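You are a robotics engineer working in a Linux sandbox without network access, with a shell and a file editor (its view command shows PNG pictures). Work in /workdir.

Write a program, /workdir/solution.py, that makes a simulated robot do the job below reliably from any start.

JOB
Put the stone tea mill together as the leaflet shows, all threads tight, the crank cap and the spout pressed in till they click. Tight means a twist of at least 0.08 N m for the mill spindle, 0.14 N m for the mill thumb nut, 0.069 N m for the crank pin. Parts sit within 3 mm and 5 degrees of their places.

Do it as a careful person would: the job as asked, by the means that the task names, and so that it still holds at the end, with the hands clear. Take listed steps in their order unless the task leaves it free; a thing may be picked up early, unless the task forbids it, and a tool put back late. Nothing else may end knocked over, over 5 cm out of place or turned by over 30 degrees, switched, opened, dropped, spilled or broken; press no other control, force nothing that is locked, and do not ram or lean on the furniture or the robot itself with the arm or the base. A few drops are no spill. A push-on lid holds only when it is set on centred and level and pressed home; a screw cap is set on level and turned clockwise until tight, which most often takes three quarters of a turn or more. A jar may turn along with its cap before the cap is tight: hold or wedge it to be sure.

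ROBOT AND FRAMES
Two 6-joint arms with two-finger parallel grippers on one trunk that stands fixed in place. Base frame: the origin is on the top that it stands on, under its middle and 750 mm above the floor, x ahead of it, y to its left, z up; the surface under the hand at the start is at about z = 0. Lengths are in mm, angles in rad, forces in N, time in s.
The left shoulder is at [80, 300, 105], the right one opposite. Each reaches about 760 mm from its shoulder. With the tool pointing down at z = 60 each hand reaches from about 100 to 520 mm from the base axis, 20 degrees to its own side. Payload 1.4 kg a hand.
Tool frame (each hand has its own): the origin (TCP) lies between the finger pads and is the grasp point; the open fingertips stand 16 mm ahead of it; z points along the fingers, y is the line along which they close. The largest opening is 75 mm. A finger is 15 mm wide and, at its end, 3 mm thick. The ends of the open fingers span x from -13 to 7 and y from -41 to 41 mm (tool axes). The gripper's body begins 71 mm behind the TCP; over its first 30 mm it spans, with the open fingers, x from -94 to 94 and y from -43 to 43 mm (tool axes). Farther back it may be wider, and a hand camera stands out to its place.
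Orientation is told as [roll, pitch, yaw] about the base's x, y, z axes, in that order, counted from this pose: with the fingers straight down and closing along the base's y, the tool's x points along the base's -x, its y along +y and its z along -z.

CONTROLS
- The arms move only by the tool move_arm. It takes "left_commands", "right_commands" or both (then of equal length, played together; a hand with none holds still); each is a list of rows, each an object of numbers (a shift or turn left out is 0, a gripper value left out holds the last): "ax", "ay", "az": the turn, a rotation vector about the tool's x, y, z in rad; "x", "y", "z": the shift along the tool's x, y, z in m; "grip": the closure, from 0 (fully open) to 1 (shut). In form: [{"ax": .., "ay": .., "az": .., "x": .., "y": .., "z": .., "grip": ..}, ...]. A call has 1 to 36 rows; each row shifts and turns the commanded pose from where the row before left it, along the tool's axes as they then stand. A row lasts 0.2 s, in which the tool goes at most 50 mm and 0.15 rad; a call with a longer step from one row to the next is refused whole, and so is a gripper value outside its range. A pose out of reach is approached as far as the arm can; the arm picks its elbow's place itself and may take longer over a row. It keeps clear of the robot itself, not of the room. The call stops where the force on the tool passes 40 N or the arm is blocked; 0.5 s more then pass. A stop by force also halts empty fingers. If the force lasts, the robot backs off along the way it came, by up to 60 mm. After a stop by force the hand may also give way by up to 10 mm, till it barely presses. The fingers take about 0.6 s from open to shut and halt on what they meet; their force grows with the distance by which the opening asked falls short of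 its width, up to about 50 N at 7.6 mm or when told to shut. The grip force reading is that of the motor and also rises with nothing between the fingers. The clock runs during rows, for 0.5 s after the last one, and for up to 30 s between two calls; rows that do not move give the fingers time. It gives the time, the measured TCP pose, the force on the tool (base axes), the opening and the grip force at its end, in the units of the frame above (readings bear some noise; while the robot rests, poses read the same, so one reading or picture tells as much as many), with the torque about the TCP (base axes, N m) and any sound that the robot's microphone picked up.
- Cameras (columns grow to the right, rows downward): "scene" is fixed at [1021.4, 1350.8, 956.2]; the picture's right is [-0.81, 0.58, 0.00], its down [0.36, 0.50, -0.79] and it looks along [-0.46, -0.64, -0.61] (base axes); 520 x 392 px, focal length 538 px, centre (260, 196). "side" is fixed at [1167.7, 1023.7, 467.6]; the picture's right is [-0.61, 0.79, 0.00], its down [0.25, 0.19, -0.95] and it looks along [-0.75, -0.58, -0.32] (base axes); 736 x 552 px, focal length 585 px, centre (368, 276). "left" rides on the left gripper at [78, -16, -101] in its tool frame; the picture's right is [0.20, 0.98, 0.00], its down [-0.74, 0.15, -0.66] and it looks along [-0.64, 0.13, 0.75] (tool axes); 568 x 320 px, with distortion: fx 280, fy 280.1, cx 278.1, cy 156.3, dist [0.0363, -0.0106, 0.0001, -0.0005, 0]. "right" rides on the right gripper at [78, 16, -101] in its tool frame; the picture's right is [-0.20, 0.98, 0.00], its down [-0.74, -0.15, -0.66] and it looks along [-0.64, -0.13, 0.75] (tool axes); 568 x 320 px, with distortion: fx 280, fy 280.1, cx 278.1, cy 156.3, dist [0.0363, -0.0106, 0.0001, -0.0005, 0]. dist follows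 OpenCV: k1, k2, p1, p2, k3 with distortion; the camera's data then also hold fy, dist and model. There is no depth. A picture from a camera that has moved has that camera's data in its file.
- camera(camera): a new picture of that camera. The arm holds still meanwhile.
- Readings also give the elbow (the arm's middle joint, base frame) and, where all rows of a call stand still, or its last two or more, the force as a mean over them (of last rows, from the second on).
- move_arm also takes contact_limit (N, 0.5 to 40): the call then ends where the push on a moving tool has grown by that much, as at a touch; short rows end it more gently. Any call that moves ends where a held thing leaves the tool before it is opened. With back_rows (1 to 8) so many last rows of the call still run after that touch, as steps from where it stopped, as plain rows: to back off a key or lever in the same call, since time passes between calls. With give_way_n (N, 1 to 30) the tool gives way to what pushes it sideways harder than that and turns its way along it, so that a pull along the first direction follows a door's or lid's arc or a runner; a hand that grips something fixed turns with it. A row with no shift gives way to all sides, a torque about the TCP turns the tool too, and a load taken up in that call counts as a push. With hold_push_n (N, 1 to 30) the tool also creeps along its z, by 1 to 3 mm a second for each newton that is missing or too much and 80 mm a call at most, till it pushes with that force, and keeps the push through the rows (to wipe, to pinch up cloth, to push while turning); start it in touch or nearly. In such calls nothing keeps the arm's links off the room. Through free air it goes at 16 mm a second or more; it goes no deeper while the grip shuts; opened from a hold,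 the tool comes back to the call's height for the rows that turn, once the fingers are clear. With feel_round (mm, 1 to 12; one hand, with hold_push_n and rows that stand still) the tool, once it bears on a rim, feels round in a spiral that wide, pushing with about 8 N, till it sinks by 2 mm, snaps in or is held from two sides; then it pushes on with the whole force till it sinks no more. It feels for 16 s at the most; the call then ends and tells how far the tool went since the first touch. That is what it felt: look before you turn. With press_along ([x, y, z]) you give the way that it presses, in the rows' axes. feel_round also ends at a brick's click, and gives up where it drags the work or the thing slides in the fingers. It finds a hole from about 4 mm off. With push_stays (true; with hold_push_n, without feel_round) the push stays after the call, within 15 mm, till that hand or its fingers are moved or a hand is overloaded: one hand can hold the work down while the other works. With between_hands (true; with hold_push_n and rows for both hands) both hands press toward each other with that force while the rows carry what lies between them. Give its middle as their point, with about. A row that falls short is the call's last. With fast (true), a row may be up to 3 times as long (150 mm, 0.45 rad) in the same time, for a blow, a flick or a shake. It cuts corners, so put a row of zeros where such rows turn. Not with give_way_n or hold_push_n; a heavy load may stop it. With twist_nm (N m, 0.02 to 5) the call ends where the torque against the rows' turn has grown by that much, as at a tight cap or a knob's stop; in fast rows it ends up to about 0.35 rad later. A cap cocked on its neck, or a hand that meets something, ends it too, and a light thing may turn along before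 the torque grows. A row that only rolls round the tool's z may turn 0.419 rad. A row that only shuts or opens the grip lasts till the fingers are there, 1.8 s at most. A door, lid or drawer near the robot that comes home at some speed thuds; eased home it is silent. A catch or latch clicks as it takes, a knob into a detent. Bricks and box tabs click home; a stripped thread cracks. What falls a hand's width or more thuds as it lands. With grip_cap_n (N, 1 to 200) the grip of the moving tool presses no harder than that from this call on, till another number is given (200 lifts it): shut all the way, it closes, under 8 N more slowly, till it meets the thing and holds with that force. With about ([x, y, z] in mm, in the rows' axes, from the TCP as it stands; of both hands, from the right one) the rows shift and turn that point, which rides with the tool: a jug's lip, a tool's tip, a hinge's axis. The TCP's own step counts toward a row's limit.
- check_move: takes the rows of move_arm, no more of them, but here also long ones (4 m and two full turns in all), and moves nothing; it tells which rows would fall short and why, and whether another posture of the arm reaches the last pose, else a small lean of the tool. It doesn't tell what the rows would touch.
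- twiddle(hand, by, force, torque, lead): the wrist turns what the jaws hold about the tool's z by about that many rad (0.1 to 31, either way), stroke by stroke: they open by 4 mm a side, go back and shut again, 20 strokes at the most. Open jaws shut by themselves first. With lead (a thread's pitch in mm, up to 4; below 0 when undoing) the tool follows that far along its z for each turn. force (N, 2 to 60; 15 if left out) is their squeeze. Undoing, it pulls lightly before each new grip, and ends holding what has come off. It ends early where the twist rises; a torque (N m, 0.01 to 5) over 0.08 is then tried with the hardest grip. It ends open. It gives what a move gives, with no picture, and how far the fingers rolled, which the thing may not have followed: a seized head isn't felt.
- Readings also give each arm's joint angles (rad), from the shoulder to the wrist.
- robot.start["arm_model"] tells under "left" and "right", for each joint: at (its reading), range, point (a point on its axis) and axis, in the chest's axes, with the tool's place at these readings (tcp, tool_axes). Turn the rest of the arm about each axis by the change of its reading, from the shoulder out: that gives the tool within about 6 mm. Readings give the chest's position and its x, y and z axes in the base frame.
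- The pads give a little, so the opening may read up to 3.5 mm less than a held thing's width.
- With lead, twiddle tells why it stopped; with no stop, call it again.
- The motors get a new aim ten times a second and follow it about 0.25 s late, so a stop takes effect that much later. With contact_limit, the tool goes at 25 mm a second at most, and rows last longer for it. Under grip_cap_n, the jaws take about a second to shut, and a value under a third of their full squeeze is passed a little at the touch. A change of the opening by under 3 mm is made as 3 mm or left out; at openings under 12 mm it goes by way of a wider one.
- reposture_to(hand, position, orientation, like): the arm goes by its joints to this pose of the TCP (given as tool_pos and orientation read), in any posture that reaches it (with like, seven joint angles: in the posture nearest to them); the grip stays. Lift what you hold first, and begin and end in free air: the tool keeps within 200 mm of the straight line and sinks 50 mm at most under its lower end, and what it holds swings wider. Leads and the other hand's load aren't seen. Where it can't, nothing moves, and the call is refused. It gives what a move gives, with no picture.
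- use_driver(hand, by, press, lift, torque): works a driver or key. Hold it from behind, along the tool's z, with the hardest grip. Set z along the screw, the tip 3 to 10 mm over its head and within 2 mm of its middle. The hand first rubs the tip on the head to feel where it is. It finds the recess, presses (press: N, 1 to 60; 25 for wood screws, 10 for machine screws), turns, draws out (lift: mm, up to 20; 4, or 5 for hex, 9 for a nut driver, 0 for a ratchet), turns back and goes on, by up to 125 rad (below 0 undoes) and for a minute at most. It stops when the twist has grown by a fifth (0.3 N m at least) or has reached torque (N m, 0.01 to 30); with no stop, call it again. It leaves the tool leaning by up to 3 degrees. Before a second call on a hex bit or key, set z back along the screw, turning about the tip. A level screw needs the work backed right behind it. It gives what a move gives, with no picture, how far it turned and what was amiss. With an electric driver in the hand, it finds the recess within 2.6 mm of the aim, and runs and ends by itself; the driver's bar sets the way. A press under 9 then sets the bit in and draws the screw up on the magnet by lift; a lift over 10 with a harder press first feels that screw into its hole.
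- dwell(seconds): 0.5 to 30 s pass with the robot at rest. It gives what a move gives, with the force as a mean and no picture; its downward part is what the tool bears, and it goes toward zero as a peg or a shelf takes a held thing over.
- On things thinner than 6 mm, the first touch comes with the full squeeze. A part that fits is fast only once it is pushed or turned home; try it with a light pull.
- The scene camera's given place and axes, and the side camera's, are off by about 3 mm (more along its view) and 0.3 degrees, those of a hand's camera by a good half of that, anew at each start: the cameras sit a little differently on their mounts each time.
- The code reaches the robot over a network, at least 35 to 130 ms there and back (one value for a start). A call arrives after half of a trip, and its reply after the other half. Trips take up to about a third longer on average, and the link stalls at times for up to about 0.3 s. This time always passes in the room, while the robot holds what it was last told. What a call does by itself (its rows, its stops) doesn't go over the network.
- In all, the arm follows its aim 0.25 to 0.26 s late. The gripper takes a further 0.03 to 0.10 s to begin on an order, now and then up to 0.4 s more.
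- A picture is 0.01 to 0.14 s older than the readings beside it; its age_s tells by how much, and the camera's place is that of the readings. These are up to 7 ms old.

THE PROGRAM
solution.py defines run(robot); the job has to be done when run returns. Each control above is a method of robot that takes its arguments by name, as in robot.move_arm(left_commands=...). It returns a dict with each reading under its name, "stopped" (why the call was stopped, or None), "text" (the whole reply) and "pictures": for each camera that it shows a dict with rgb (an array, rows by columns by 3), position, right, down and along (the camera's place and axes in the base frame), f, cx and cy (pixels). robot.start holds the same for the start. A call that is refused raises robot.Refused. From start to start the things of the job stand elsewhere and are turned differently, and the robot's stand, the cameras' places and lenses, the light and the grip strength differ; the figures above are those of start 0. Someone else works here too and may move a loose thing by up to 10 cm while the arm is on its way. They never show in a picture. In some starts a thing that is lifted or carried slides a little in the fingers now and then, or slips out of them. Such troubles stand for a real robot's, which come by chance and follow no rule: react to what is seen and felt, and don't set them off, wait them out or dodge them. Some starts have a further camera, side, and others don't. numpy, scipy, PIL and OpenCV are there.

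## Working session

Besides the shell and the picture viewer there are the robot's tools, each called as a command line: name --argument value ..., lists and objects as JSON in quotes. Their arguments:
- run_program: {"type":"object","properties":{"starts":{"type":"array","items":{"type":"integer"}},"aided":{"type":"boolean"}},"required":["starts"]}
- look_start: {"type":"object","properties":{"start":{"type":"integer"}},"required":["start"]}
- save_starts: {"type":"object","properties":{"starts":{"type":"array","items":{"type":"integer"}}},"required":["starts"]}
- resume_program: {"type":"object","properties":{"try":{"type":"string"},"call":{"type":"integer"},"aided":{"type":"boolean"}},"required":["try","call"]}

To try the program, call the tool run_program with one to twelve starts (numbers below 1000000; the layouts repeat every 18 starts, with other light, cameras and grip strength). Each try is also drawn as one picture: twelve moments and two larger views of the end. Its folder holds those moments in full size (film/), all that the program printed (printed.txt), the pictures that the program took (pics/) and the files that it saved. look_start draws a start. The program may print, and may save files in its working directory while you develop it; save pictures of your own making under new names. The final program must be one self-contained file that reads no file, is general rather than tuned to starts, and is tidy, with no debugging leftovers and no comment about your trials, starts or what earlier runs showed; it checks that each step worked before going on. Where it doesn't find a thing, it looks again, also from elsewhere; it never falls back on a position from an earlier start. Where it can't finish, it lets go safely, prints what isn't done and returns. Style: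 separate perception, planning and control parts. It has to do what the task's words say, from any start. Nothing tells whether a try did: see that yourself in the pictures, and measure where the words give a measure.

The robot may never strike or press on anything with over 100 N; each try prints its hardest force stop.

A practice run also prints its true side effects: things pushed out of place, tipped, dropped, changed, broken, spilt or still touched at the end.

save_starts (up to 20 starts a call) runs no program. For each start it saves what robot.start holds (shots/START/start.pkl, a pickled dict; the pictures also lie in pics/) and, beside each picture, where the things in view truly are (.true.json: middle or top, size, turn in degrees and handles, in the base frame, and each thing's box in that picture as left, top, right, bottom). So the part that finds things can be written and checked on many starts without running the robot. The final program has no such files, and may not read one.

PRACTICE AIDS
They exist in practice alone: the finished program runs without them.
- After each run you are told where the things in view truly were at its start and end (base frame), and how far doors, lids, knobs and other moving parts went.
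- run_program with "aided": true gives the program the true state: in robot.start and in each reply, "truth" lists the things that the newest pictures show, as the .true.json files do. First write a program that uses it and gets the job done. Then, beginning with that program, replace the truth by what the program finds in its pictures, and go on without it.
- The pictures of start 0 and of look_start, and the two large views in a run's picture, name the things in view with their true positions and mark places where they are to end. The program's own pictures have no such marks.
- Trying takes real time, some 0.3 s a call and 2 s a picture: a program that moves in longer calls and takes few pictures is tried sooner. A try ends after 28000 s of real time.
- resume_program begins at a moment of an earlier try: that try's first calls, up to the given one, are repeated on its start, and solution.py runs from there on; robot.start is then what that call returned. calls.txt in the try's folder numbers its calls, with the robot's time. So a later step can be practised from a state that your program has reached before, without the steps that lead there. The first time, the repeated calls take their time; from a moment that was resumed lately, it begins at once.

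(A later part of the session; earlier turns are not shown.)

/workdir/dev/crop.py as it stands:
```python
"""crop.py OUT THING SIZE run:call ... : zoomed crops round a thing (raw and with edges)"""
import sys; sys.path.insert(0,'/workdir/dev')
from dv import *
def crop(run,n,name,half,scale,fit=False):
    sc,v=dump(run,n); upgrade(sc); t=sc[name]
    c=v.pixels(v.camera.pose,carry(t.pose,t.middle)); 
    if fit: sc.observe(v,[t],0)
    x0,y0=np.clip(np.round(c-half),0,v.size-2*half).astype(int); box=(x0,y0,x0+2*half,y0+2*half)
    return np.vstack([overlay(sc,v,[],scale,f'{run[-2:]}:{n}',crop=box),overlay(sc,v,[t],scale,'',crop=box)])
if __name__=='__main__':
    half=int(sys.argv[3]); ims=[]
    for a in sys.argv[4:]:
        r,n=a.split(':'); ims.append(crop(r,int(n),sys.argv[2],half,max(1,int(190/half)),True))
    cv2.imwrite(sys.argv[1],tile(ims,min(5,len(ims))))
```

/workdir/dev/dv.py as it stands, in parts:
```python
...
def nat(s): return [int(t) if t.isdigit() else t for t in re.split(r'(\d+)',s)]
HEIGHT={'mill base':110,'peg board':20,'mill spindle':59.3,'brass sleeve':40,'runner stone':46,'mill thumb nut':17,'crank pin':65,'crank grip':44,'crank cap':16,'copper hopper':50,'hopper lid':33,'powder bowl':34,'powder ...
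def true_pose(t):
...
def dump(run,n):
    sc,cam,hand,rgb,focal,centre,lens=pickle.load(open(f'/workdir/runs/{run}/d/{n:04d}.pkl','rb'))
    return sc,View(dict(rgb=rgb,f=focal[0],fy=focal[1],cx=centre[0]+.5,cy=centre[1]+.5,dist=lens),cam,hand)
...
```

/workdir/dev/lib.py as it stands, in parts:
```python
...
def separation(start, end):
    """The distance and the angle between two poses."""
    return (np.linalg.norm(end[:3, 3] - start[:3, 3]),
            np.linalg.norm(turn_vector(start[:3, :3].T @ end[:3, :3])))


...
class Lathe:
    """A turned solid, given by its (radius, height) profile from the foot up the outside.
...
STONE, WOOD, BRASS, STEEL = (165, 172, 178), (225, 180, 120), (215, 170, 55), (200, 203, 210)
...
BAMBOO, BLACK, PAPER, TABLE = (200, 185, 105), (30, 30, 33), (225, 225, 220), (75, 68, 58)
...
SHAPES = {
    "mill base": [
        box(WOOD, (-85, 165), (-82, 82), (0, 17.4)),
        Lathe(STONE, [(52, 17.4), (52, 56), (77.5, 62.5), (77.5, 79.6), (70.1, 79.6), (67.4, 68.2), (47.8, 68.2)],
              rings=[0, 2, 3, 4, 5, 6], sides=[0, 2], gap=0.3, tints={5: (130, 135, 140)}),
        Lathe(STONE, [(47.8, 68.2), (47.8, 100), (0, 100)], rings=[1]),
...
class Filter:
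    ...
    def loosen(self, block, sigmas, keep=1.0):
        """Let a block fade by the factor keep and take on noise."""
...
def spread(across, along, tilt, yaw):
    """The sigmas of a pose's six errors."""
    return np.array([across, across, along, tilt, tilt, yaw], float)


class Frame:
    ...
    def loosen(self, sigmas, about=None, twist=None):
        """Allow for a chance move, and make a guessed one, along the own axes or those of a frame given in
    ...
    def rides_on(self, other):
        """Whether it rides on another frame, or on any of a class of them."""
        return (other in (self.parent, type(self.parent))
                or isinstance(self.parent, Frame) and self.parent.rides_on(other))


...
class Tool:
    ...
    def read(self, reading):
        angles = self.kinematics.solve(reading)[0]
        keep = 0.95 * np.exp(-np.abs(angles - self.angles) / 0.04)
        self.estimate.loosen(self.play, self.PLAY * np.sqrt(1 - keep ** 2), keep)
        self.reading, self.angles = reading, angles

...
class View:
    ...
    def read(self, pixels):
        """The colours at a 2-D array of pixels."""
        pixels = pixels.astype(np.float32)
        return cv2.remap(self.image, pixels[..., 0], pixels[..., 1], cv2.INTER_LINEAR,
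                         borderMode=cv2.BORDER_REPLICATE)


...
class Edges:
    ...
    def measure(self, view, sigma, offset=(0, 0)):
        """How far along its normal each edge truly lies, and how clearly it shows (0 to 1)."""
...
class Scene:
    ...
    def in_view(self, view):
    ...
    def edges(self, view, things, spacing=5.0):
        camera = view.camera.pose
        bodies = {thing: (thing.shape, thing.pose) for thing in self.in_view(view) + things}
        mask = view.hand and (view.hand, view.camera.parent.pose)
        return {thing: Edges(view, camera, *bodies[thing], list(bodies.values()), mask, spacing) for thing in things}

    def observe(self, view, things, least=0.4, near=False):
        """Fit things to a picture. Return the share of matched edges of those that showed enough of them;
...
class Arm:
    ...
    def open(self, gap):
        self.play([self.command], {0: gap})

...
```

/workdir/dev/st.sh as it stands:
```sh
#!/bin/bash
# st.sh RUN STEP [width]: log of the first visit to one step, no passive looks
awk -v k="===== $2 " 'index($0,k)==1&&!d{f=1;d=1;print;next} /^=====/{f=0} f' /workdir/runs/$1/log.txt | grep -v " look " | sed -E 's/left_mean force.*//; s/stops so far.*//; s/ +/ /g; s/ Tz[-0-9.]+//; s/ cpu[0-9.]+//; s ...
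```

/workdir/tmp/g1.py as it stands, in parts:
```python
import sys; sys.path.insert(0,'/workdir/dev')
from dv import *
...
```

View /workdir/runs/014_start44/film.png

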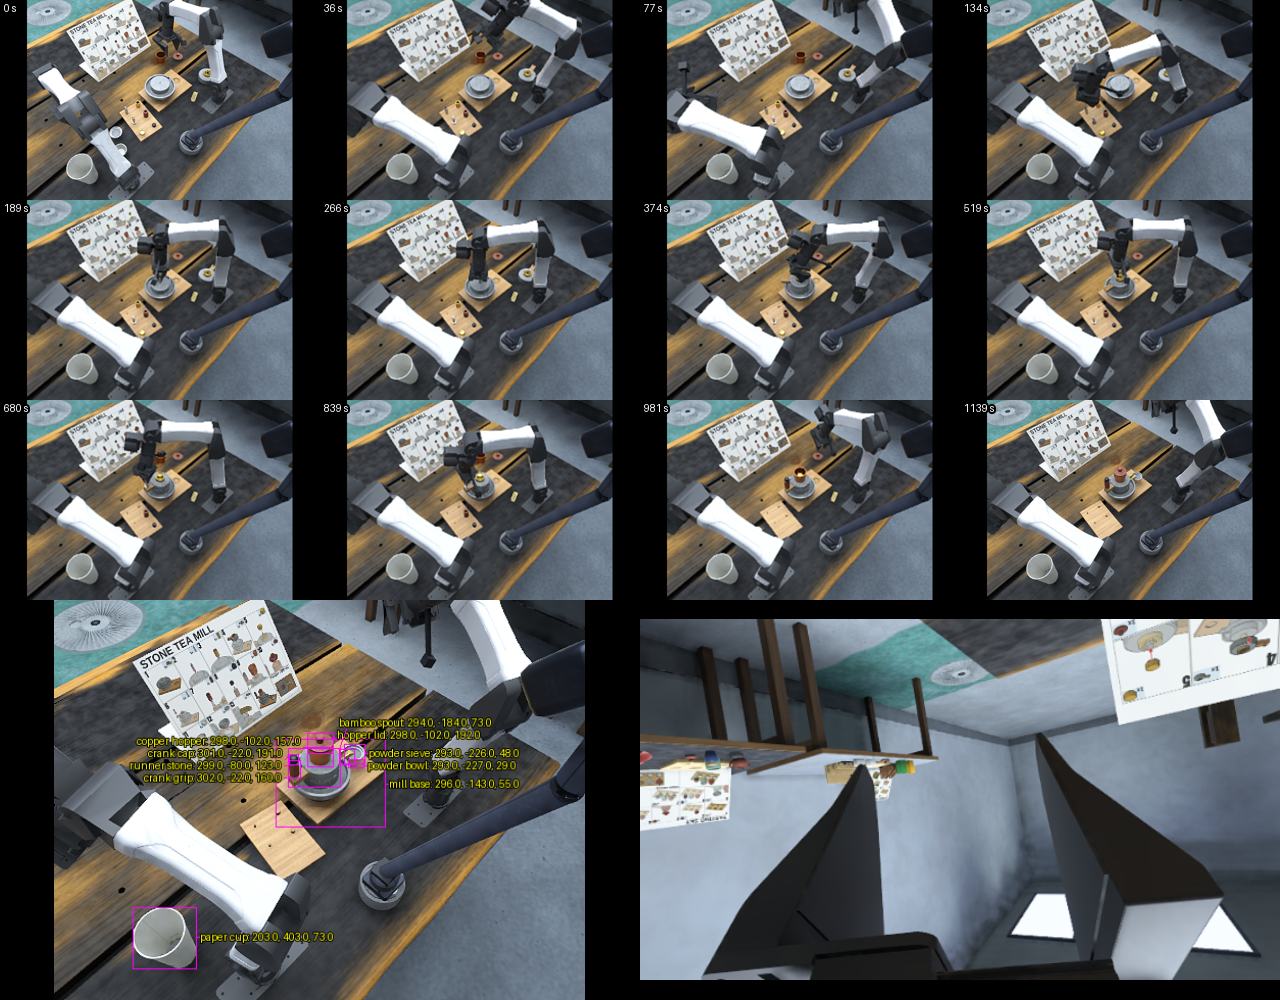

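```bash
cd /workdir && for k in 0 3 6; do dev/st.sh 014_start44 $k 170; done | cut -c1-170 | grep -v "screw" | head -150
```

```text
===== 0 mill spindle
 plan transfer right cost 0.1 stop False
53 l park.travel n16 p(332,398,330) lag(-0.5,-1.5,0.3) F(1,0,1) g75.0/0 
55 r reach_for.travel n20 p(306,77,110) lag(-1.4,-2.8,1.9) F(-2,-3,-2) g38.1/0 
 56 need spindle=0.82 guesses 0 moved (-0.0,-0.1,-0.0) 0.0deg
57 r reach_for.go n3 p(319,98,68) lag(-1.7,0.3,2.2) F(-0,-0,0) g38.1/0 
 58 need spindle=0.79 guesses 0 moved (0.1,-0.0,-0.0) 0.0deg
59 r reach_for.go n2 p(325,102,51) lag(-1.0,0.8,3.4) F(-0,0,0) g38.1/0 
60 r reach_for.go n1 p(327,104,46) lag(0.1,1.5,5.1) F(1,0,1) g38.1/0 
61 r settle.slide n1 p(325,102,42) lag(0.1,0.8,3.3) F(1,0,0) g38.1/0 
62 r settle.slide n1 p(325,102,42) lag(-0.4,0.1,1.5) F(-1,-1,0) g38.1/0 
63 r pick.close n1 p(326,103,43) lag(0.2,1.2,2.7) F(-1,-1,-0) g13.2/44 
64 r pick.lift n5 p(325,102,54) lag(-0.6,-0.7,-3.1) F(-0,-0,-1) g13.2/45 
65 r lift.go n2 p(325,101,70) lag(-1.5,-2.6,-7.0) F(1,0,-2) g13.2/45 
 66 need spindle=0.88 guesses 0 moved (0.6,0.3,-0.5) 0.3deg
68 r set_on.travel n16 p(295,-101,163) lag(-1.3,-0.9,-0.6) F(1,1,0) g13.2/46 rel(1.6,-1.4,29.6)(-0.8,0.4) 
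 69 need spindle=0.96 guesses 0 moved (0.2,0.1,-0.1) 0.2deg
 69 need base=0.92 guesses 0 moved (0.1,-0.3,-0.0) 0.1deg
70 r line_up.go n1 p(296,-99,151) lag(-1.9,-0.3,0.2) F(2,1,1) g13.2/45 rel(-1.2,-0.1,17.3)(0.0,-0.1) 
 71 need spindle=0.96 guesses 0 moved (0.1,0.1,-0.1) 0.1deg
72 r line_up.go n1 p(296,-100,147) lag(-2.0,-0.7,-0.6) F(0,0,0) g13.2/45 rel(-0.3,-0.3,12.8)(-0.2,0.1) 
73 r lower.slide n4 p(297,-100,140) lag(-1.4,-0.6,3.5) F(-0,1,3) g13.2/45 rel(-0.5,0.5,6.4)(0.1,-0.0) 
74 r lower.slide n1 p(297,-100,140) lag(-1.4,-0.6,7.6) F(0,1,6) g13.2/45 rel(-0.7,0.8,6.2)(0.5,-0.5) 
75 r let_go.open n1 p(297,-99,140) lag(-1.8,-0.3,7.9) F(1,0,1) g28.2/0 
76 r let_go.go n4 p(281,-113,175) lag(-0.9,0.5,-2.1) F(-1,0,-1) g28.2/0 
 77 need spindle=0.91 guesses 0 moved (-0.2,-0.4,-0.1) 0.6deg
 plan strokes right(10,-50,130)
79 r reach_for.travel n9 p(290,-105,201) lag(-0.7,0.3,2.2) F(-1,-0,-3) g32.1/0 
 80 need spindle=0.77 guesses 0 moved (-0.5,-0.1,0.2) 0.1deg
81 r reach_for.go n2 p(294,-101,164) lag(-0.8,0.3,0.7) F(2,0,-0) g32.1/0 
 82 need spindle=0.79 guesses 0 moved (-0.0,-0.1,-0.0) 0.1deg
83 r reach_for.go n1 p(298,-100,148) lag(-0.5,-0.1,2.3) F(2,1,1) g32.1/0 
84 r reach_for.go n1 p(298,-99,141) lag(-0.5,-0.1,3.4) F(1,1,2) g32.1/0 
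100 r settle.slide n1 p(303,-100,138) lag(3.1,-0.5,2.2) F(0,0,-0) g31.8/0 
110 r settle.slide n1 p(305,-97,138) lag(5.3,1.3,4.1) F(-1,0,0) g31.8/0 
115 r settle.slide n1 p(304,-99,136) lag(3.9,-0.1,4.1) F(2,0,1) g32.1/0 
120 r settle.slide n1 p(304,-98,137) lag(4.6,1.6,5.5) F(2,2,2) g32.1/0 
125 r settle.slide n1 p(305,-98,138) lag(6.5,2.8,7.1) F(3,2,0) g32.1/0 
131 r settle.slide n1 p(304,-98,135) lag(6.1,2.1,7.3) F(4,1,2) g31.8/0 
136 r settle.slide n1 p(304,-98,133) lag(7.3,2.4,6.9) F(1,1,1) g32.1/0 
141 r settle.slide n1 p(303,-100,135) lag(6.1,2.1,8.7) F(2,-0,2) g32.1/0 
146 r settle.slide n1 p(303,-97,133) lag(7.0,4.0,8.5) F(2,1,1) g32.1/0 
160 r let_go.open n1 p(296,-100,134) lag(-1.9,-1.2,-0.3) F(0,-0,-0) g28.2/0 
161 r let_go.go n4 p(292,-104,181) lag(-0.1,0.1,-2.8) F(-0,-0,0) g28.2/0 
DONE mill spindle call 161 t 321 in mill (0.0,-0.0,100.0) yaw 0
SAVED s0 call 161 t 321.4
===== 3 mill thumb nut
 plan transfer right cost 1.1 stop False
234 r reach_for.travel n21 p(178,93,96) lag(-2.0,-0.5,4.6) F(2,-0,2) g49.8/0 
 235 need nut=0.84 guesses 0 moved (-0.1,0.0,-0.0) 0.1deg
236 r reach_for.go n3 p(186,112,53) lag(-3.4,1.1,4.6) F(-0,0,0) g49.8/0 
 237 need nut=0.83 guesses 0 moved (-0.1,-0.2,-0.0) 0.1deg
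238 r reach_for.go n2 p(192,116,34) lag(-2.5,-0.5,4.4) F(0,0,0) g49.8/0 
239 r reach_for.go n1 p(192,118,27) lag(-2.6,-2.1,2.9) F(-1,-2,3) g49.8/0 
240 r settle.slide n1 p(192,121,28) lag(-2.3,-1.3,1.7) F(-0,-2,-1) g49.8/0 
241 r pick.close n1 p(192,121,28) lag(-2.3,-0.9,1.7) F(0,-1,-0) g24.9/31 
242 r pick.lift n5 p(191,119,37) lag(-2.8,-3.2,-5.4) F(-0,-0,-2) g24.9/32 
243 r lift.go n2 p(194,122,58) lag(-1.4,-2.3,-5.0) F(0,3,-1) g24.9/31 
 244 need nut=0.60 guesses 7 moved (-0.0,0.0,0.2) 0.5deg
246 r set_on.travel n19 p(298,-100,196) lag(0.5,-1.1,-0.1) F(1,0,1) g24.9/31 rel(1.4,0.9,32.5)(-0.0,-0.2) 
 247 need nut=0.53 guesses 7 moved (0.1,0.1,-0.1) 0.5deg
 247 need base=0.89 guesses 0 moved (-0.0,0.1,0.0) 0.0deg
248 r line_up.go n1 p(297,-97,182) lag(0.4,-0.6,-0.9) F(1,2,0) g24.9/31 rel(-1.2,-0.1,18.0)(0.2,0.5) 
 249 need nut=0.55 guesses 7 moved (-0.1,0.2,-0.1) 0.4deg
250 r line_up.go n1 p(297,-97,179) lag(0.2,0.1,-1.7) F(3,1,2) g24.9/31 rel(-1.1,-0.2,14.9)(-0.3,-0.2) 
251 r settle.slide n1 p(298,-98,179) lag(0.5,0.7,-2.0) F(-0,2,1) g24.9/31 rel(-0.6,0.2,14.7)(-0.3,-0.0) 
252 r lower.slide n4 p(297,-99,172) lag(-0.0,-0.4,1.2) F(1,0,2) g24.9/31 rel(0.5,-0.1,8.2)(-0.2,-0.4) 
253 r lower.slide n2 p(297,-99,172) lag(-0.0,-0.2,7.1) F(0,0,5) g24.9/31 rel(0.1,-0.0,7.9)(0.3,-1.0) 
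254 r let_go.open n1 p(297,-99,171) lag(0.4,-0.3,6.2) F(0,1,1) g39.9/0 
255 r let_go.go n4 p(283,-111,208) lag(1.6,1.0,-2.0) F(1,-1,0) g39.9/0 
 256 need nut=0.70 guesses 1 moved (0.0,0.4,-0.2) 0.5deg
 plan strokes right(15,-25,105)
258 r reach_for.travel n7 p(289,-107,222) lag(1.0,0.1,0.6) F(-0,-1,-1) g44.1/0 
 259 need nut=0.66 guesses 1 moved (0.2,-0.1,0.0) 0.9deg
260 r reach_for.go n2 p(293,-103,200) lag(0.3,-0.3,2.5) F(-2,-2,-3) g44.1/0 
 261 need nut=0.72 guesses 1 moved (-0.3,-0.1,-0.1) 0.7deg
262 r reach_for.go n2 p(297,-99,180) lag(-0.2,1.1,2.6) F(-1,-1,-2) g44.1/0 
263 r reach_for.go n1 p(299,-100,174) lag(0.3,0.7,3.9) F(2,2,1) g44.1/0 
264 r settle.slide n1 p(298,-100,172) lag(0.4,0.3,2.5) F(1,1,1) g44.1/0 
265 r settle.slide n1 p(298,-99,172) lag(0.2,0.1,0.9) F(-1,1,-1) g44.1/0 
273 r settle.slide n1 p(303,-100,174) lag(3.3,0.2,1.3) F(1,1,2) g44.1/0 
286 r settle.slide n1 p(302,-100,173) lag(-0.3,0.8,2.8) F(0,-0,0) g44.1/0 
330 r settle.slide n1 p(302,-101,167) lag(0.8,-2.9,2.3) F(-1,-1,-0) g44.1/0 
335 r settle.slide n1 p(302,-101,168) lag(1.2,-2.6,3.9) F(-0,-0,-0) g44.1/0 
345 r settle.slide n1 p(302,-101,167) lag(1.7,-2.4,3.7) F(-0,-0,-0) g44.1/0 
351 r settle.slide n1 p(302,-101,166) lag(0.5,-2.7,0.1) F(-0,-0,-1) g44.1/0 
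360 r let_go.open n1 p(300,-100,164) lag(-0.8,1.1,-0.4) F(0,0,-0) g40.2/0 
361 r let_go.go n3 p(298,-110,206) lag(-0.8,1.5,-0.4) F(-2,-0,-1) g40.2/0 
DONE mill thumb nut call 361 t 634 in mill (-0.0,0.2,146.6) yaw -0
SAVED s3 call 361 t 634.5
===== 6 crank cap
 plan transfer right cost 0.7 stop False
527 r reach_for.travel n13 p(170,22,92) lag(0.2,-2.7,-1.0) F(-0,-1,1) g43.8/0 
 528 need cap=0.78 guesses 0 moved (0.2,0.3,0.0) 0.0deg
529 r reach_for.go n3 p(179,44,56) lag(1.1,-0.6,2.2) F(-1,-0,1) g43.8/0 
 530 need cap=0.77 guesses 0 moved (-0.1,0.1,0.0) 0.1deg
531 r reach_for.go n2 p(181,50,35) lag(0.6,-0.2,2.2) F(0,-1,0) g43.8/0 
532 r reach_for.go n1 p(180,51,28) lag(-1.1,-1.0,0.6) F(-0,-3,-0) g43.8/0 
533 r settle.slide n1 p(182,52,29) lag(-1.0,-0.7,-0.2) F(-0,-1,-1) g43.8/0 
534 r pick.close n1 p(183,53,28) lag(-0.2,0.2,-0.5) F(-0,1,-0) g18.9/53 
535 r pick.lift n5 p(182,51,41) lag(-1.1,-1.6,-3.8) F(1,1,0) g18.9/53 
536 r lift.go n1 p(183,53,57) lag(-0.5,-1.0,-4.8) F(-0,-0,-1) g18.9/53 
 537 need cap=0.80 guesses 0 moved (0.4,0.6,0.3) 0.4deg
539 r set_on.travel n16 p(308,-20,233) lag(-0.7,0.6,4.1) F(-2,-1,-2) g18.9/53 rel(-0.1,0.1,32.4)(0.4,-0.6) 
 540 need cap=0.60 guesses 7 moved (0.2,0.1,-0.2) 0.4deg
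 540 need base=1.00 guesses 0 moved (0.0,0.0,0.0) 0.0deg
 540 need crank=0.84 guesses 0 moved (-0.0,-0.2,-0.0) 0.1deg
541 r line_up.go n1 p(309,-20,210) lag(0.2,1.0,-1.1) F(1,3,2) g18.9/53 rel(-0.4,0.9,8.9)(-0.8,0.6) 
542 r settle.slide n1 p(308,-21,214) lag(-0.5,0.7,-2.9) F(-1,-1,-2) g18.9/53 rel(0.3,-0.7,12.5)(-0.7,0.5) 
 543 need cap=0.64 guesses 7 moved (0.4,0.5,-0.8) 2.2deg
 543 need crank=0.75 guesses 6 moved (-0.0,0.0,0.0) 0.1deg
544 r line_up.go n1 p(307,-21,215) lag(-0.4,0.7,-0.3) F(-0,1,1) g18.9/52 rel(-0.3,0.3,13.6)(0.1,0.4) 
545 r lower.slide n5 p(308,-20,202) lag(-0.3,1.8,0.1) F(0,1,2) g18.9/54 rel(-1.2,0.6,0.7)(0.1,0.1) 
546 r set_on.push n2 p(307,-21,202) lag(5.3,7.3,12.5) F(0,0,5) g18.9/52 rel(-0.9,0.1,-0.1)(0.2,0.2) 
547 r set_on.push n2 p(306,-20,201) lag(11.0,13.9,24.2) F(1,1,10) g18.9/53 rel(-1.1,-0.8,-0.7)(0.2,0.4) 
548 r set_on.push n2 p(306,-20,200) lag(17.5,21.2,34.8) F(2,2,12) g18.9/53 rel(-1.8,-1.1,-1.6)(0.2,0.4) 
549 r set_on.push n2 p(307,-21,199) lag(25.1,26.5,43.8) F(-0,-0,13) g18.9/53 rel(-0.2,-0.5,-3.1)(-0.1,0.8) 
550 r set_on.push n2 p(306,-21,197) lag(31.3,33.6,52.2) F(-0,1,18) g18.9/53 rel(-0.1,-1.5,-4.3)(-0.2,1.1) heard: snap
551 r set_on.push n10 p(307,-21,201) lag(0.2,2.4,-0.5) F(1,2,3) g18.9/53 rel(-0.7,-0.1,-0.6)(0.4,0.4) 
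552 r let_go.open n1 p(307,-21,201) lag(0.6,2.1,-0.6) F(1,0,0) g33.9/0 
553 r let_go.go n4 p(292,-37,241) lag(2.3,1.9,-4.6) F(-1,1,-2) g33.9/0 
 554 need crank=0.79 guesses 0 moved (-0.0,0.0,-0.0) 0.1deg
 554 need cap=0.72 guesses 1 moved (-0.2,-0.1,0.2) 1.2deg
DONE crank cap call 554 t 922 in mill (-79.6,8.7,183.0) yaw -6
SAVED s6 call 554 t 921.5
```

```bash
cd /workdir && cat > tmp/q1.py <<'P'
import re,glob
for k in range(12):
    out=[]
    for s in range(36,48):
        L=open(f'runs/014_start{s}/log.txt').read().split('\n'); cur=None; seq=[]
        for l in L:
            m=re.match(r'===== (\d+)',l)
            if m: cur=int(m.group(1))
            if cur==k and 'lower.slide' in l:
                m=re.search(r'rel\(([-\d.]+),([-\d.]+),([-\d.]+)\)',l)
                if m: seq.append(m.group(3))
        if seq: out.append(f'{s}:'+'/'.join(seq[:7]))
    print(k,' '.join(out))
P
python3 tmp/q1.py; for s in 38 39 40 41 42 43 44 45 46 47; do echo -n "$s nut "; dev/st.sh 014_start$s 3 | grep "need nut" | awk '{printf "%s:%s ",$1,substr($3,5)}'; echo; echo -n "$s cap "; dev/st.sh 014_start$s 6 | grep "need cap" | head -7| awk '{printf "%s:%s ",$1,substr($3,5)}'; echo; done
```

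```text
0 36:6.0/5.8 37:5.9/5.8 38:5.7/5.6 40:6.0/6.0 41:6.2/6.1 42:6.5/6.3 43:4.8/4.7 44:6.4/6.2 45:5.8/5.6 46:6.1/5.9 47:5.3/5.3
1 36:38.2/-0.4 37:38.0/-0.2 38:36.8/-0.5 39:36.4/-0.2 40:36.4/0.2 41:34.4/-0.3 42:38.0/-0.4 43:38.8/-0.5 44:36.8/0.1 45:39.2/0.6 46:37.2/-0.0 47:37.3/-0.6
2 36:30.7/0.6 37:31.2/0.9 38:32.2/0.1 39:32.0/1.2 40:34.8/0.9 41:30.1/-0.0 42:33.4/1.1 43:33.5/0.0 44:31.7/0.4 45:31.9/1.5 46:31.7/1.3 47:31.0/0.4
3 36:7.1/7.0 37:10.6/10.1 38:10.9/8.1/7.7 39:7.7/7.5 40:11.1/11.5/8.3/8.1 41:7.9/7.6 42:7.7/7.6 43:12.4/8.2/7.8 44:8.2/7.9 45:7.7/7.4 46:8.5/8.2 47:8.6/7.6
4 36:5.8/5.7 38:5.8/5.5 39:5.6/5.3 40:5.6/5.5 41:5.7/5.5 42:5.6/5.4 43:5.7/5.5 44:8.3/6.1/6.1 45:5.7/5.4 46:8.3/6.1/5.8 47:6.1/5.9
5 36:39.8/25.4 38:38.9/-0.4 39:35.5/-1.0 40:42.8/36.5/1.4 41:40.0/0.6 42:36.9/-0.9 43:36.4/-1.0 44:39.0/-0.5 45:40.1/-1.2 46:37.0/-0.2 47:36.5/-0.9
6 36:7.5 38:5.6 39:4.9/3.2 40:0.4 41:2.9 42:5.1 43:9.0 44:0.7 45:5.3 46:5.7 47:1.1
7 36:7.1/0.7 38:6.7/0.5 39:6.4/0.7 40:5.5/0.4 41:6.2/0.6 42:6.6/0.6 43:8.3/-0.0 44:5.7/0.7 47:4.9/0.1
8 36:-0.3/-0.5 38:-0.5/-0.4 39:-0.2/-0.4 40:-0.5/-0.5 41:0.4/-0.4 42:-0.4/-0.4 43:-0.6/-1.0 44:-0.5/-0.5 47:0.0/-0.3
9 36:0.1/-0.1 38:-0.0/-0.4/5.0/3.0/2.6 39:0.8/0.5 40:0.5/0.2 41:0.8/0.2 42:-0.0/0.1 43:2.0/1.0 44:-0.1/-0.1 47:0.8/0.5
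10 36:0.7/-0.2 38:2.0/1.5 39:1.6/0.7 40:0.3/0.1 41:4.8/5.4/0.7/-0.3 42:1.4/0.7 43:2.0/-0.7 44:1.6/1.1
11 38:7.2/-0.0 39:10.2/3.1 40:6.7/2.5 43:5.8/0.4 44:8.0/-0.2
38 nut 259:0.75 261:0.73 268:0.57 271:0.51 273:0.71 280:0.61 287:0.73 290:0.67 292:0.68 
38 cap 598:0.83 600:0.81 606:0.58 609:0.65 612:0.70 624:0.72 
39 nut 244:0.85 246:0.74 252:0.73 255:0.64 257:0.82 266:0.81 269:0.65 271:0.74 
39 cap 525:0.88 527:0.77 533:0.55 536:0.77 539:0.70 574:0.57 581:0.58 
40 nut 223:0.78 225:0.81 231:0.73 234:0.59 236:0.74 243:0.60 251:0.69 258:0.89 261:0.75 263:0.73 
40 cap 549:0.87 551:0.83 557:0.79 560:0.80 563:0.88 576:0.81 
41 nut 228:0.75 230:0.73 237:0.65 240:0.53 244:0.67 250:0.61 253:0.58 255:0.65 
41 cap 557:0.87 559:0.79 565:0.53 568:0.70 575:0.81 577:0.86 584:0.70 
42 nut 234:0.78 236:0.76 242:0.76 245:0.68 248:0.71 254:0.95 257:0.82 259:0.78 
42 cap 524:0.86 526:0.75 532:0.59 535:0.79 537:0.91 556:0.57 559:0.51 
43 nut 203:0.82 205:0.75 211:0.49 214:0.66 216:0.65 221:0.63 229:0.62 232:0.69 234:0.68 
43 cap 525:0.83 527:0.83 533:0.62 536:0.67 538:0.64 555:0.69 558:0.62 
44 nut 235:0.84 237:0.83 244:0.60 247:0.53 249:0.55 256:0.70 259:0.66 261:0.72 
44 cap 528:0.78 530:0.77 537:0.80 540:0.60 543:0.64 554:0.72 
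45 nut 223:0.75 225:0.84 232:0.76 235:0.72 237:0.78 243:0.88 246:0.73 248:0.77 
45 cap 544:0.87 546:0.86 552:0.78 555:0.70 558:0.86 577:0.72 580:0.66 
46 nut 240:0.78 242:0.69 248:0.63 251:0.70 253:0.66 261:0.61 264:0.62 266:0.56 
46 cap 540:0.81 542:0.87 549:0.73 552:0.73 555:0.83 574:0.46 579:0.89 
47 nut 215:0.86 217:0.74 223:0.41 226:0.64 228:0.60 234:0.58 237:0.53 239:0.66 
47 cap 499:0.82 501:0.83 507:0.68 510:0.69 513:0.70 525:0.73 
```

```bash
cd /workdir && python3 dev/crop.py tmp/a.png "mill thumb nut" 48 014_start44:237 014_start44:244 014_start44:249 014_start47:223 014_start43:211 014_start41:240 014_start38:268 014_start38:273 014_start40:234 014_start46:261 && python3 dev/crop.py tmp/b.png "crank cap" 38 014_start44:530 014_start44:537 014_start44:543 014_start39:533 014_start41:565 014_start42:532 014_start43:533 014_start46:549 014_start47:510 014_start45:552
```

```text
(no output)
```

View /workdir/tmp/a.png

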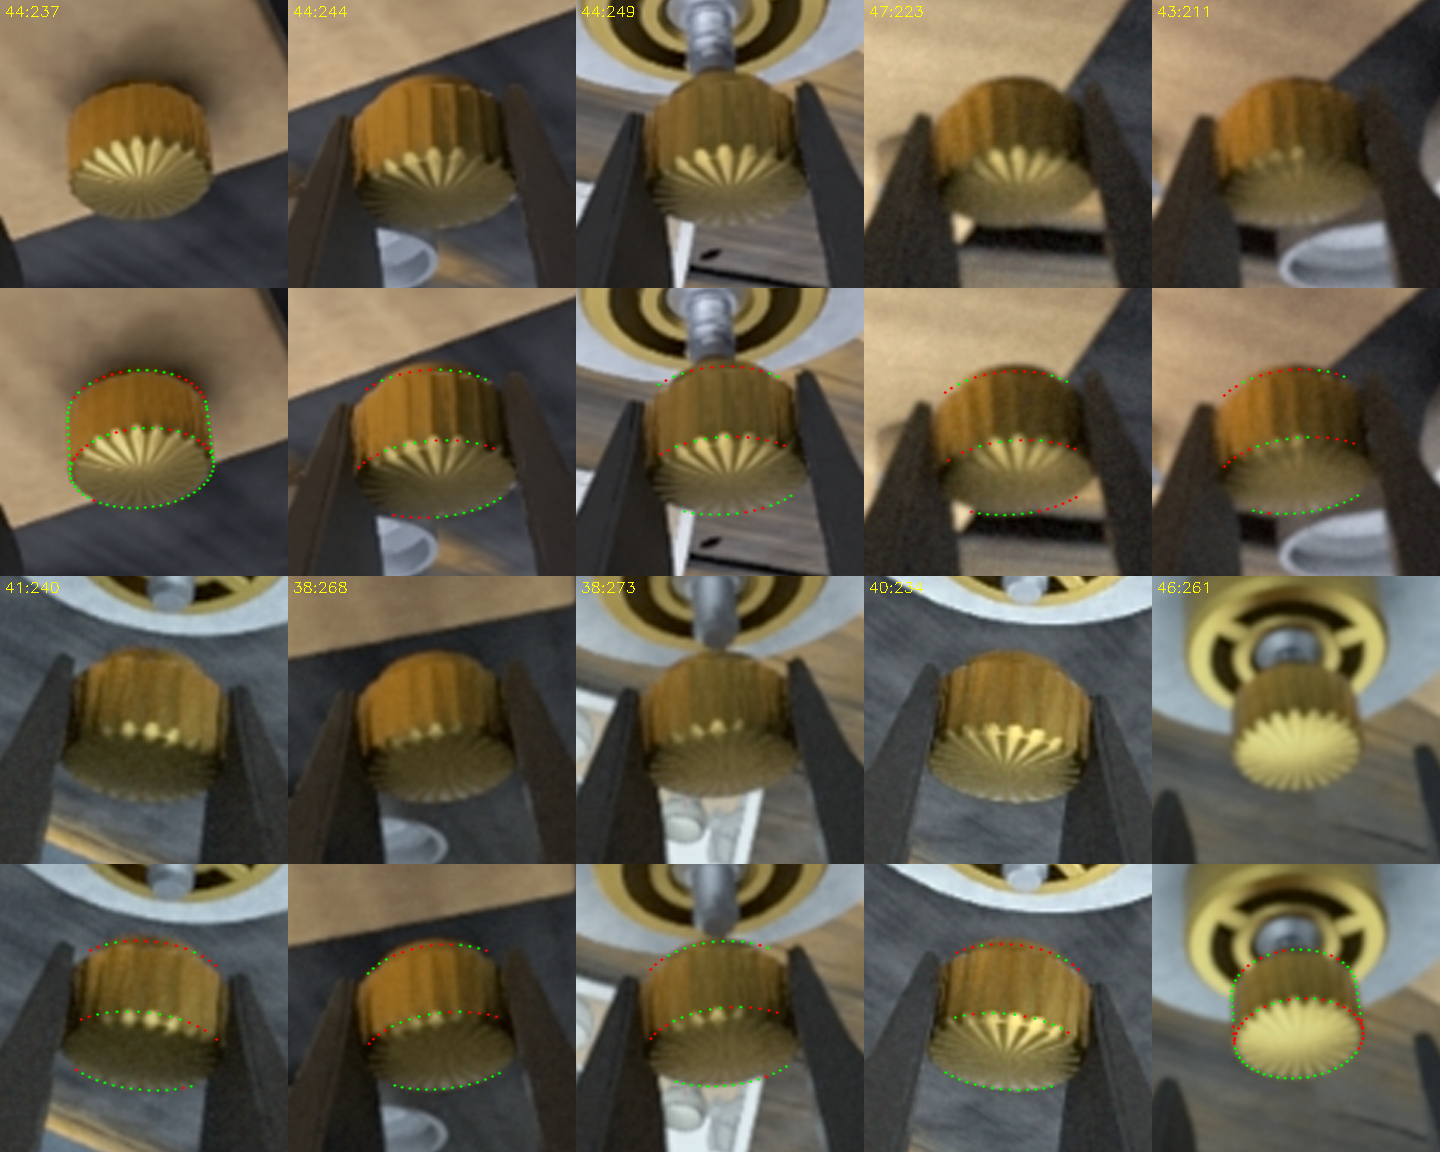

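View /workdir/tmp/b.png

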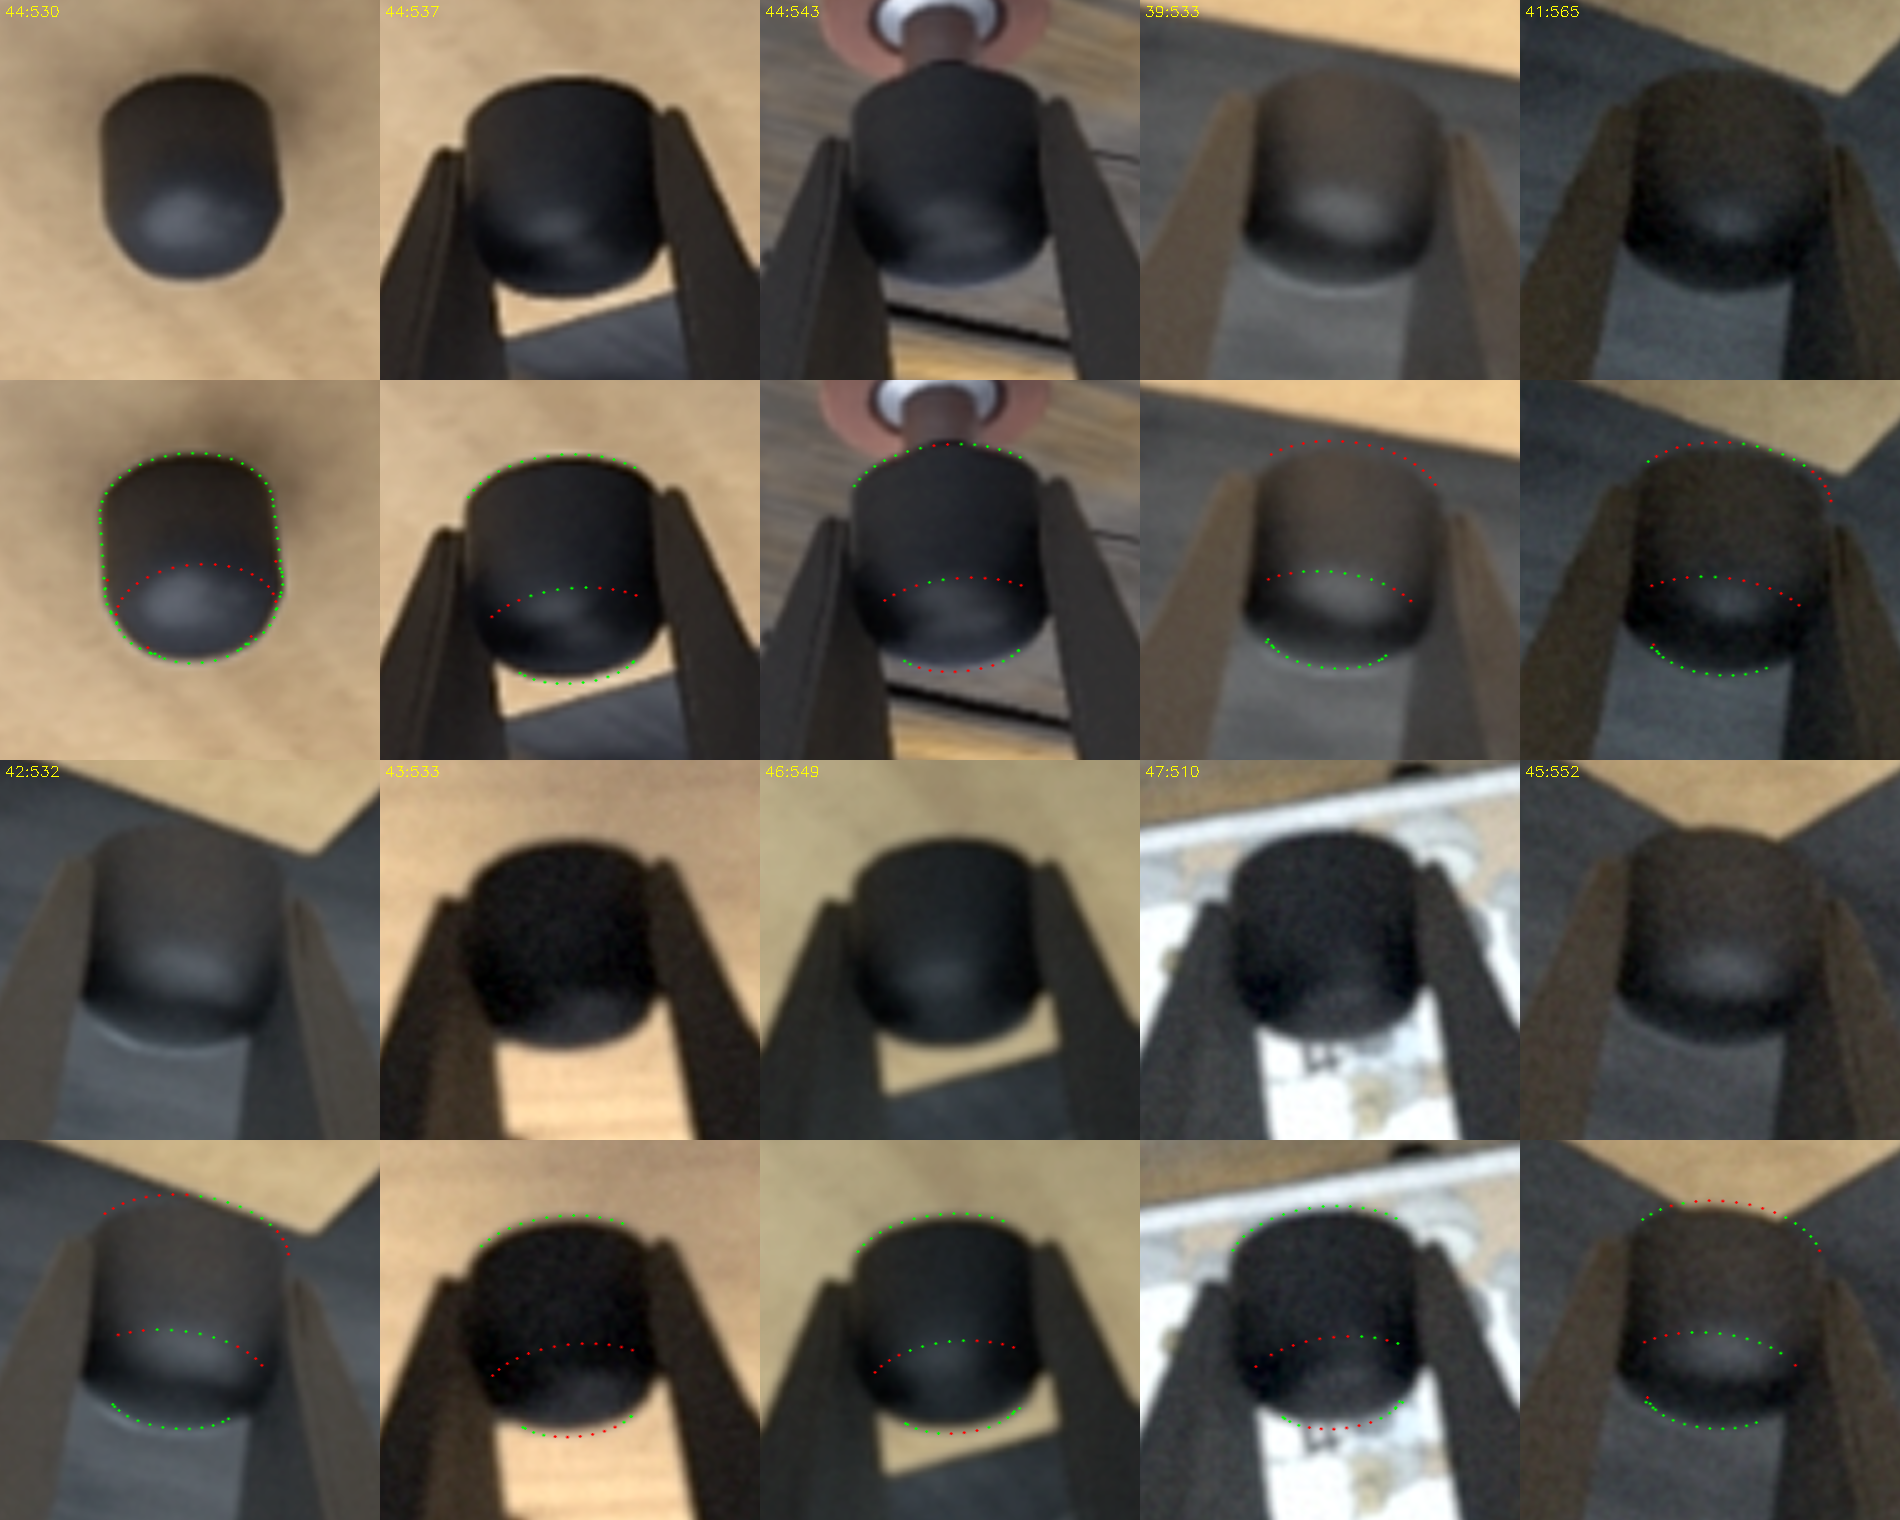

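```bash
cd /workdir && cat > tmp/fit2.py <<'P'
import sys; sys.path.insert(0,'/workdir/dev')
from dv import *
from scipy.optimize import minimize
which=sys.argv[1]
name,k,key={'cap':('crank cap',6,'need cap'),'nut':('mill thumb nut',3,'need nut')}[which]
V=[]
for s in range(36,48):
    cur=None; calls=[]
    for l in open(f'runs/014_start{s}/log.txt'):
        m=re.match(r'===== (\d+)',l)
        if m: cur=int(m.group(1))
        if cur==k and key in l: calls.append(int(l.split()[0]))
    for j,n in enumerate(calls[:4]):
        sc,v=dump(f'014_start{s}',n); t=sc[name]
        sc.observe(v,[o for o in sc.in_view(v) if o is not t and not o.rides_on(Tool)],.5)
        if j==3 and separation(t.local,V[-1][2].local)[0]>1.5: continue
        t.loosen(spread(.4,.4*(j>1),.008*(j>1),0))
        for o in sc.things.values():
            if o is not t and o.name!='peg board': o.trust=0
        V.append((sc,v,t,sc.state,j))
print(len(V))
def shape(p):
    if which=='cap':
        r,z1,r2,z2,r3,z3=p
        return [Lathe(BLACK,[(r,0),(r,z1),(r2,z2),(r3,z3),(0,16)],tints=dict.fromkeys(range(4),BLACK))]
    rf,zf,r,zt,r2=p
    return [Lathe(BRASS,[(rf,0),(rf,zf),(r,zf),(r,zt),(r2,17),(0,17)],rings=[0,2,3],sides=[0,2],tints={0:(160,100,20),1:(160,100,20),2:(160,100,20),3:(215,175,60),4:(215,175,60)})]
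def residuals(sh):
    out=[]
    for sc,v,t,st,j in V:
        sc.state=st; t.shape=sh; sc.observe(v,[t],0); e=sc.edges(v,[t])[t]; m,c=e.measure(v,.6)
        out.append((j,m,c))
    return out
def cost(p):
    return np.mean([np.mean(1-c/(1+(m/.5)**2)) for j,m,c in residuals(shape(p))])
def rep(sh,label):
    R=residuals(sh); print(label,[round(np.mean([np.mean((c>0)&(abs(m)<.9)) for j,m,c in R if j==q]),2) for q in range(4)],[round(np.mean([np.mean(1-c/(1+(m/.5)**2)) for j,m,c in R if j==q]),3) for q in range(4)],flush=True)
rep(SHAPES[name],'old')
p=np.array([9.6,10.5,8.3,13.5,5,15.4] if which=='cap' else [9,4.5,12.9,16.5,11.7]); best=cost(p)
for h in (.4,.2,.1):
    for _ in range(2):
        for i in range(len(p)):
            for sg in (1,-1):
                moved=False
                while True:
                    q=p.copy(); q[i]+=sg*h; c=cost(q) if q[-1]<(16 if which=='cap' else 13) and (which=='cap' or q[3]<17) else 9
                    if c<best-1e-4: p,best,moved=q,c,True
                    else: break
                if moved: break
    print(h,p,best,flush=True)
rep(shape(p),'new')
P
export OMP_NUM_THREADS=1; (timeout 560 python3 tmp/fit2.py cap > tmp/cap.txt 2>&1 &) ; timeout 560 python3 tmp/fit2.py nut; sleep 5; cat tmp/cap.txt
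```

```text
47
old [np.float64(0.79), np.float64(0.71), np.float64(0.6), np.float64(0.61)] [np.float64(0.534), np.float64(0.6), np.float64(0.624), np.float64(0.64)]
0.4 [ 8.6  4.9 12.9 16.5 11.3] 0.536950235050199
0.2 [ 8.6  5.1 12.9 16.5 11.1] 0.5336417056061084
0.1 [ 8.7  5.1 13.  16.3 11.1] 0.5251159951383724
new [np.float64(0.83), np.float64(0.74), np.float64(0.78), np.float64(0.82)] [np.float64(0.507), np.float64(0.578), np.float64(0.489), np.float64(0.527)]
40
old [np.float64(0.84), np.float64(0.8), np.float64(0.62), np.float64(0.63)] [np.float64(0.304), np.float64(0.406), np.float64(0.639), np.float64(0.61)]
0.4 [10.  10.1  8.3 13.5  5.  15.4] 0.2998048503700951
0.2 [ 9.8 10.5  8.5 13.5  5.  15.4] 0.2536206846562353
0.1 [ 9.8 10.6  8.5 13.6  5.1 15.4] 0.2464759699447669
new [np.float64(0.95), np.float64(0.94), np.float64(0.9), np.float64(0.94)] [np.float64(0.179), np.float64(0.228), np.float64(0.305), np.float64(0.29)]
```

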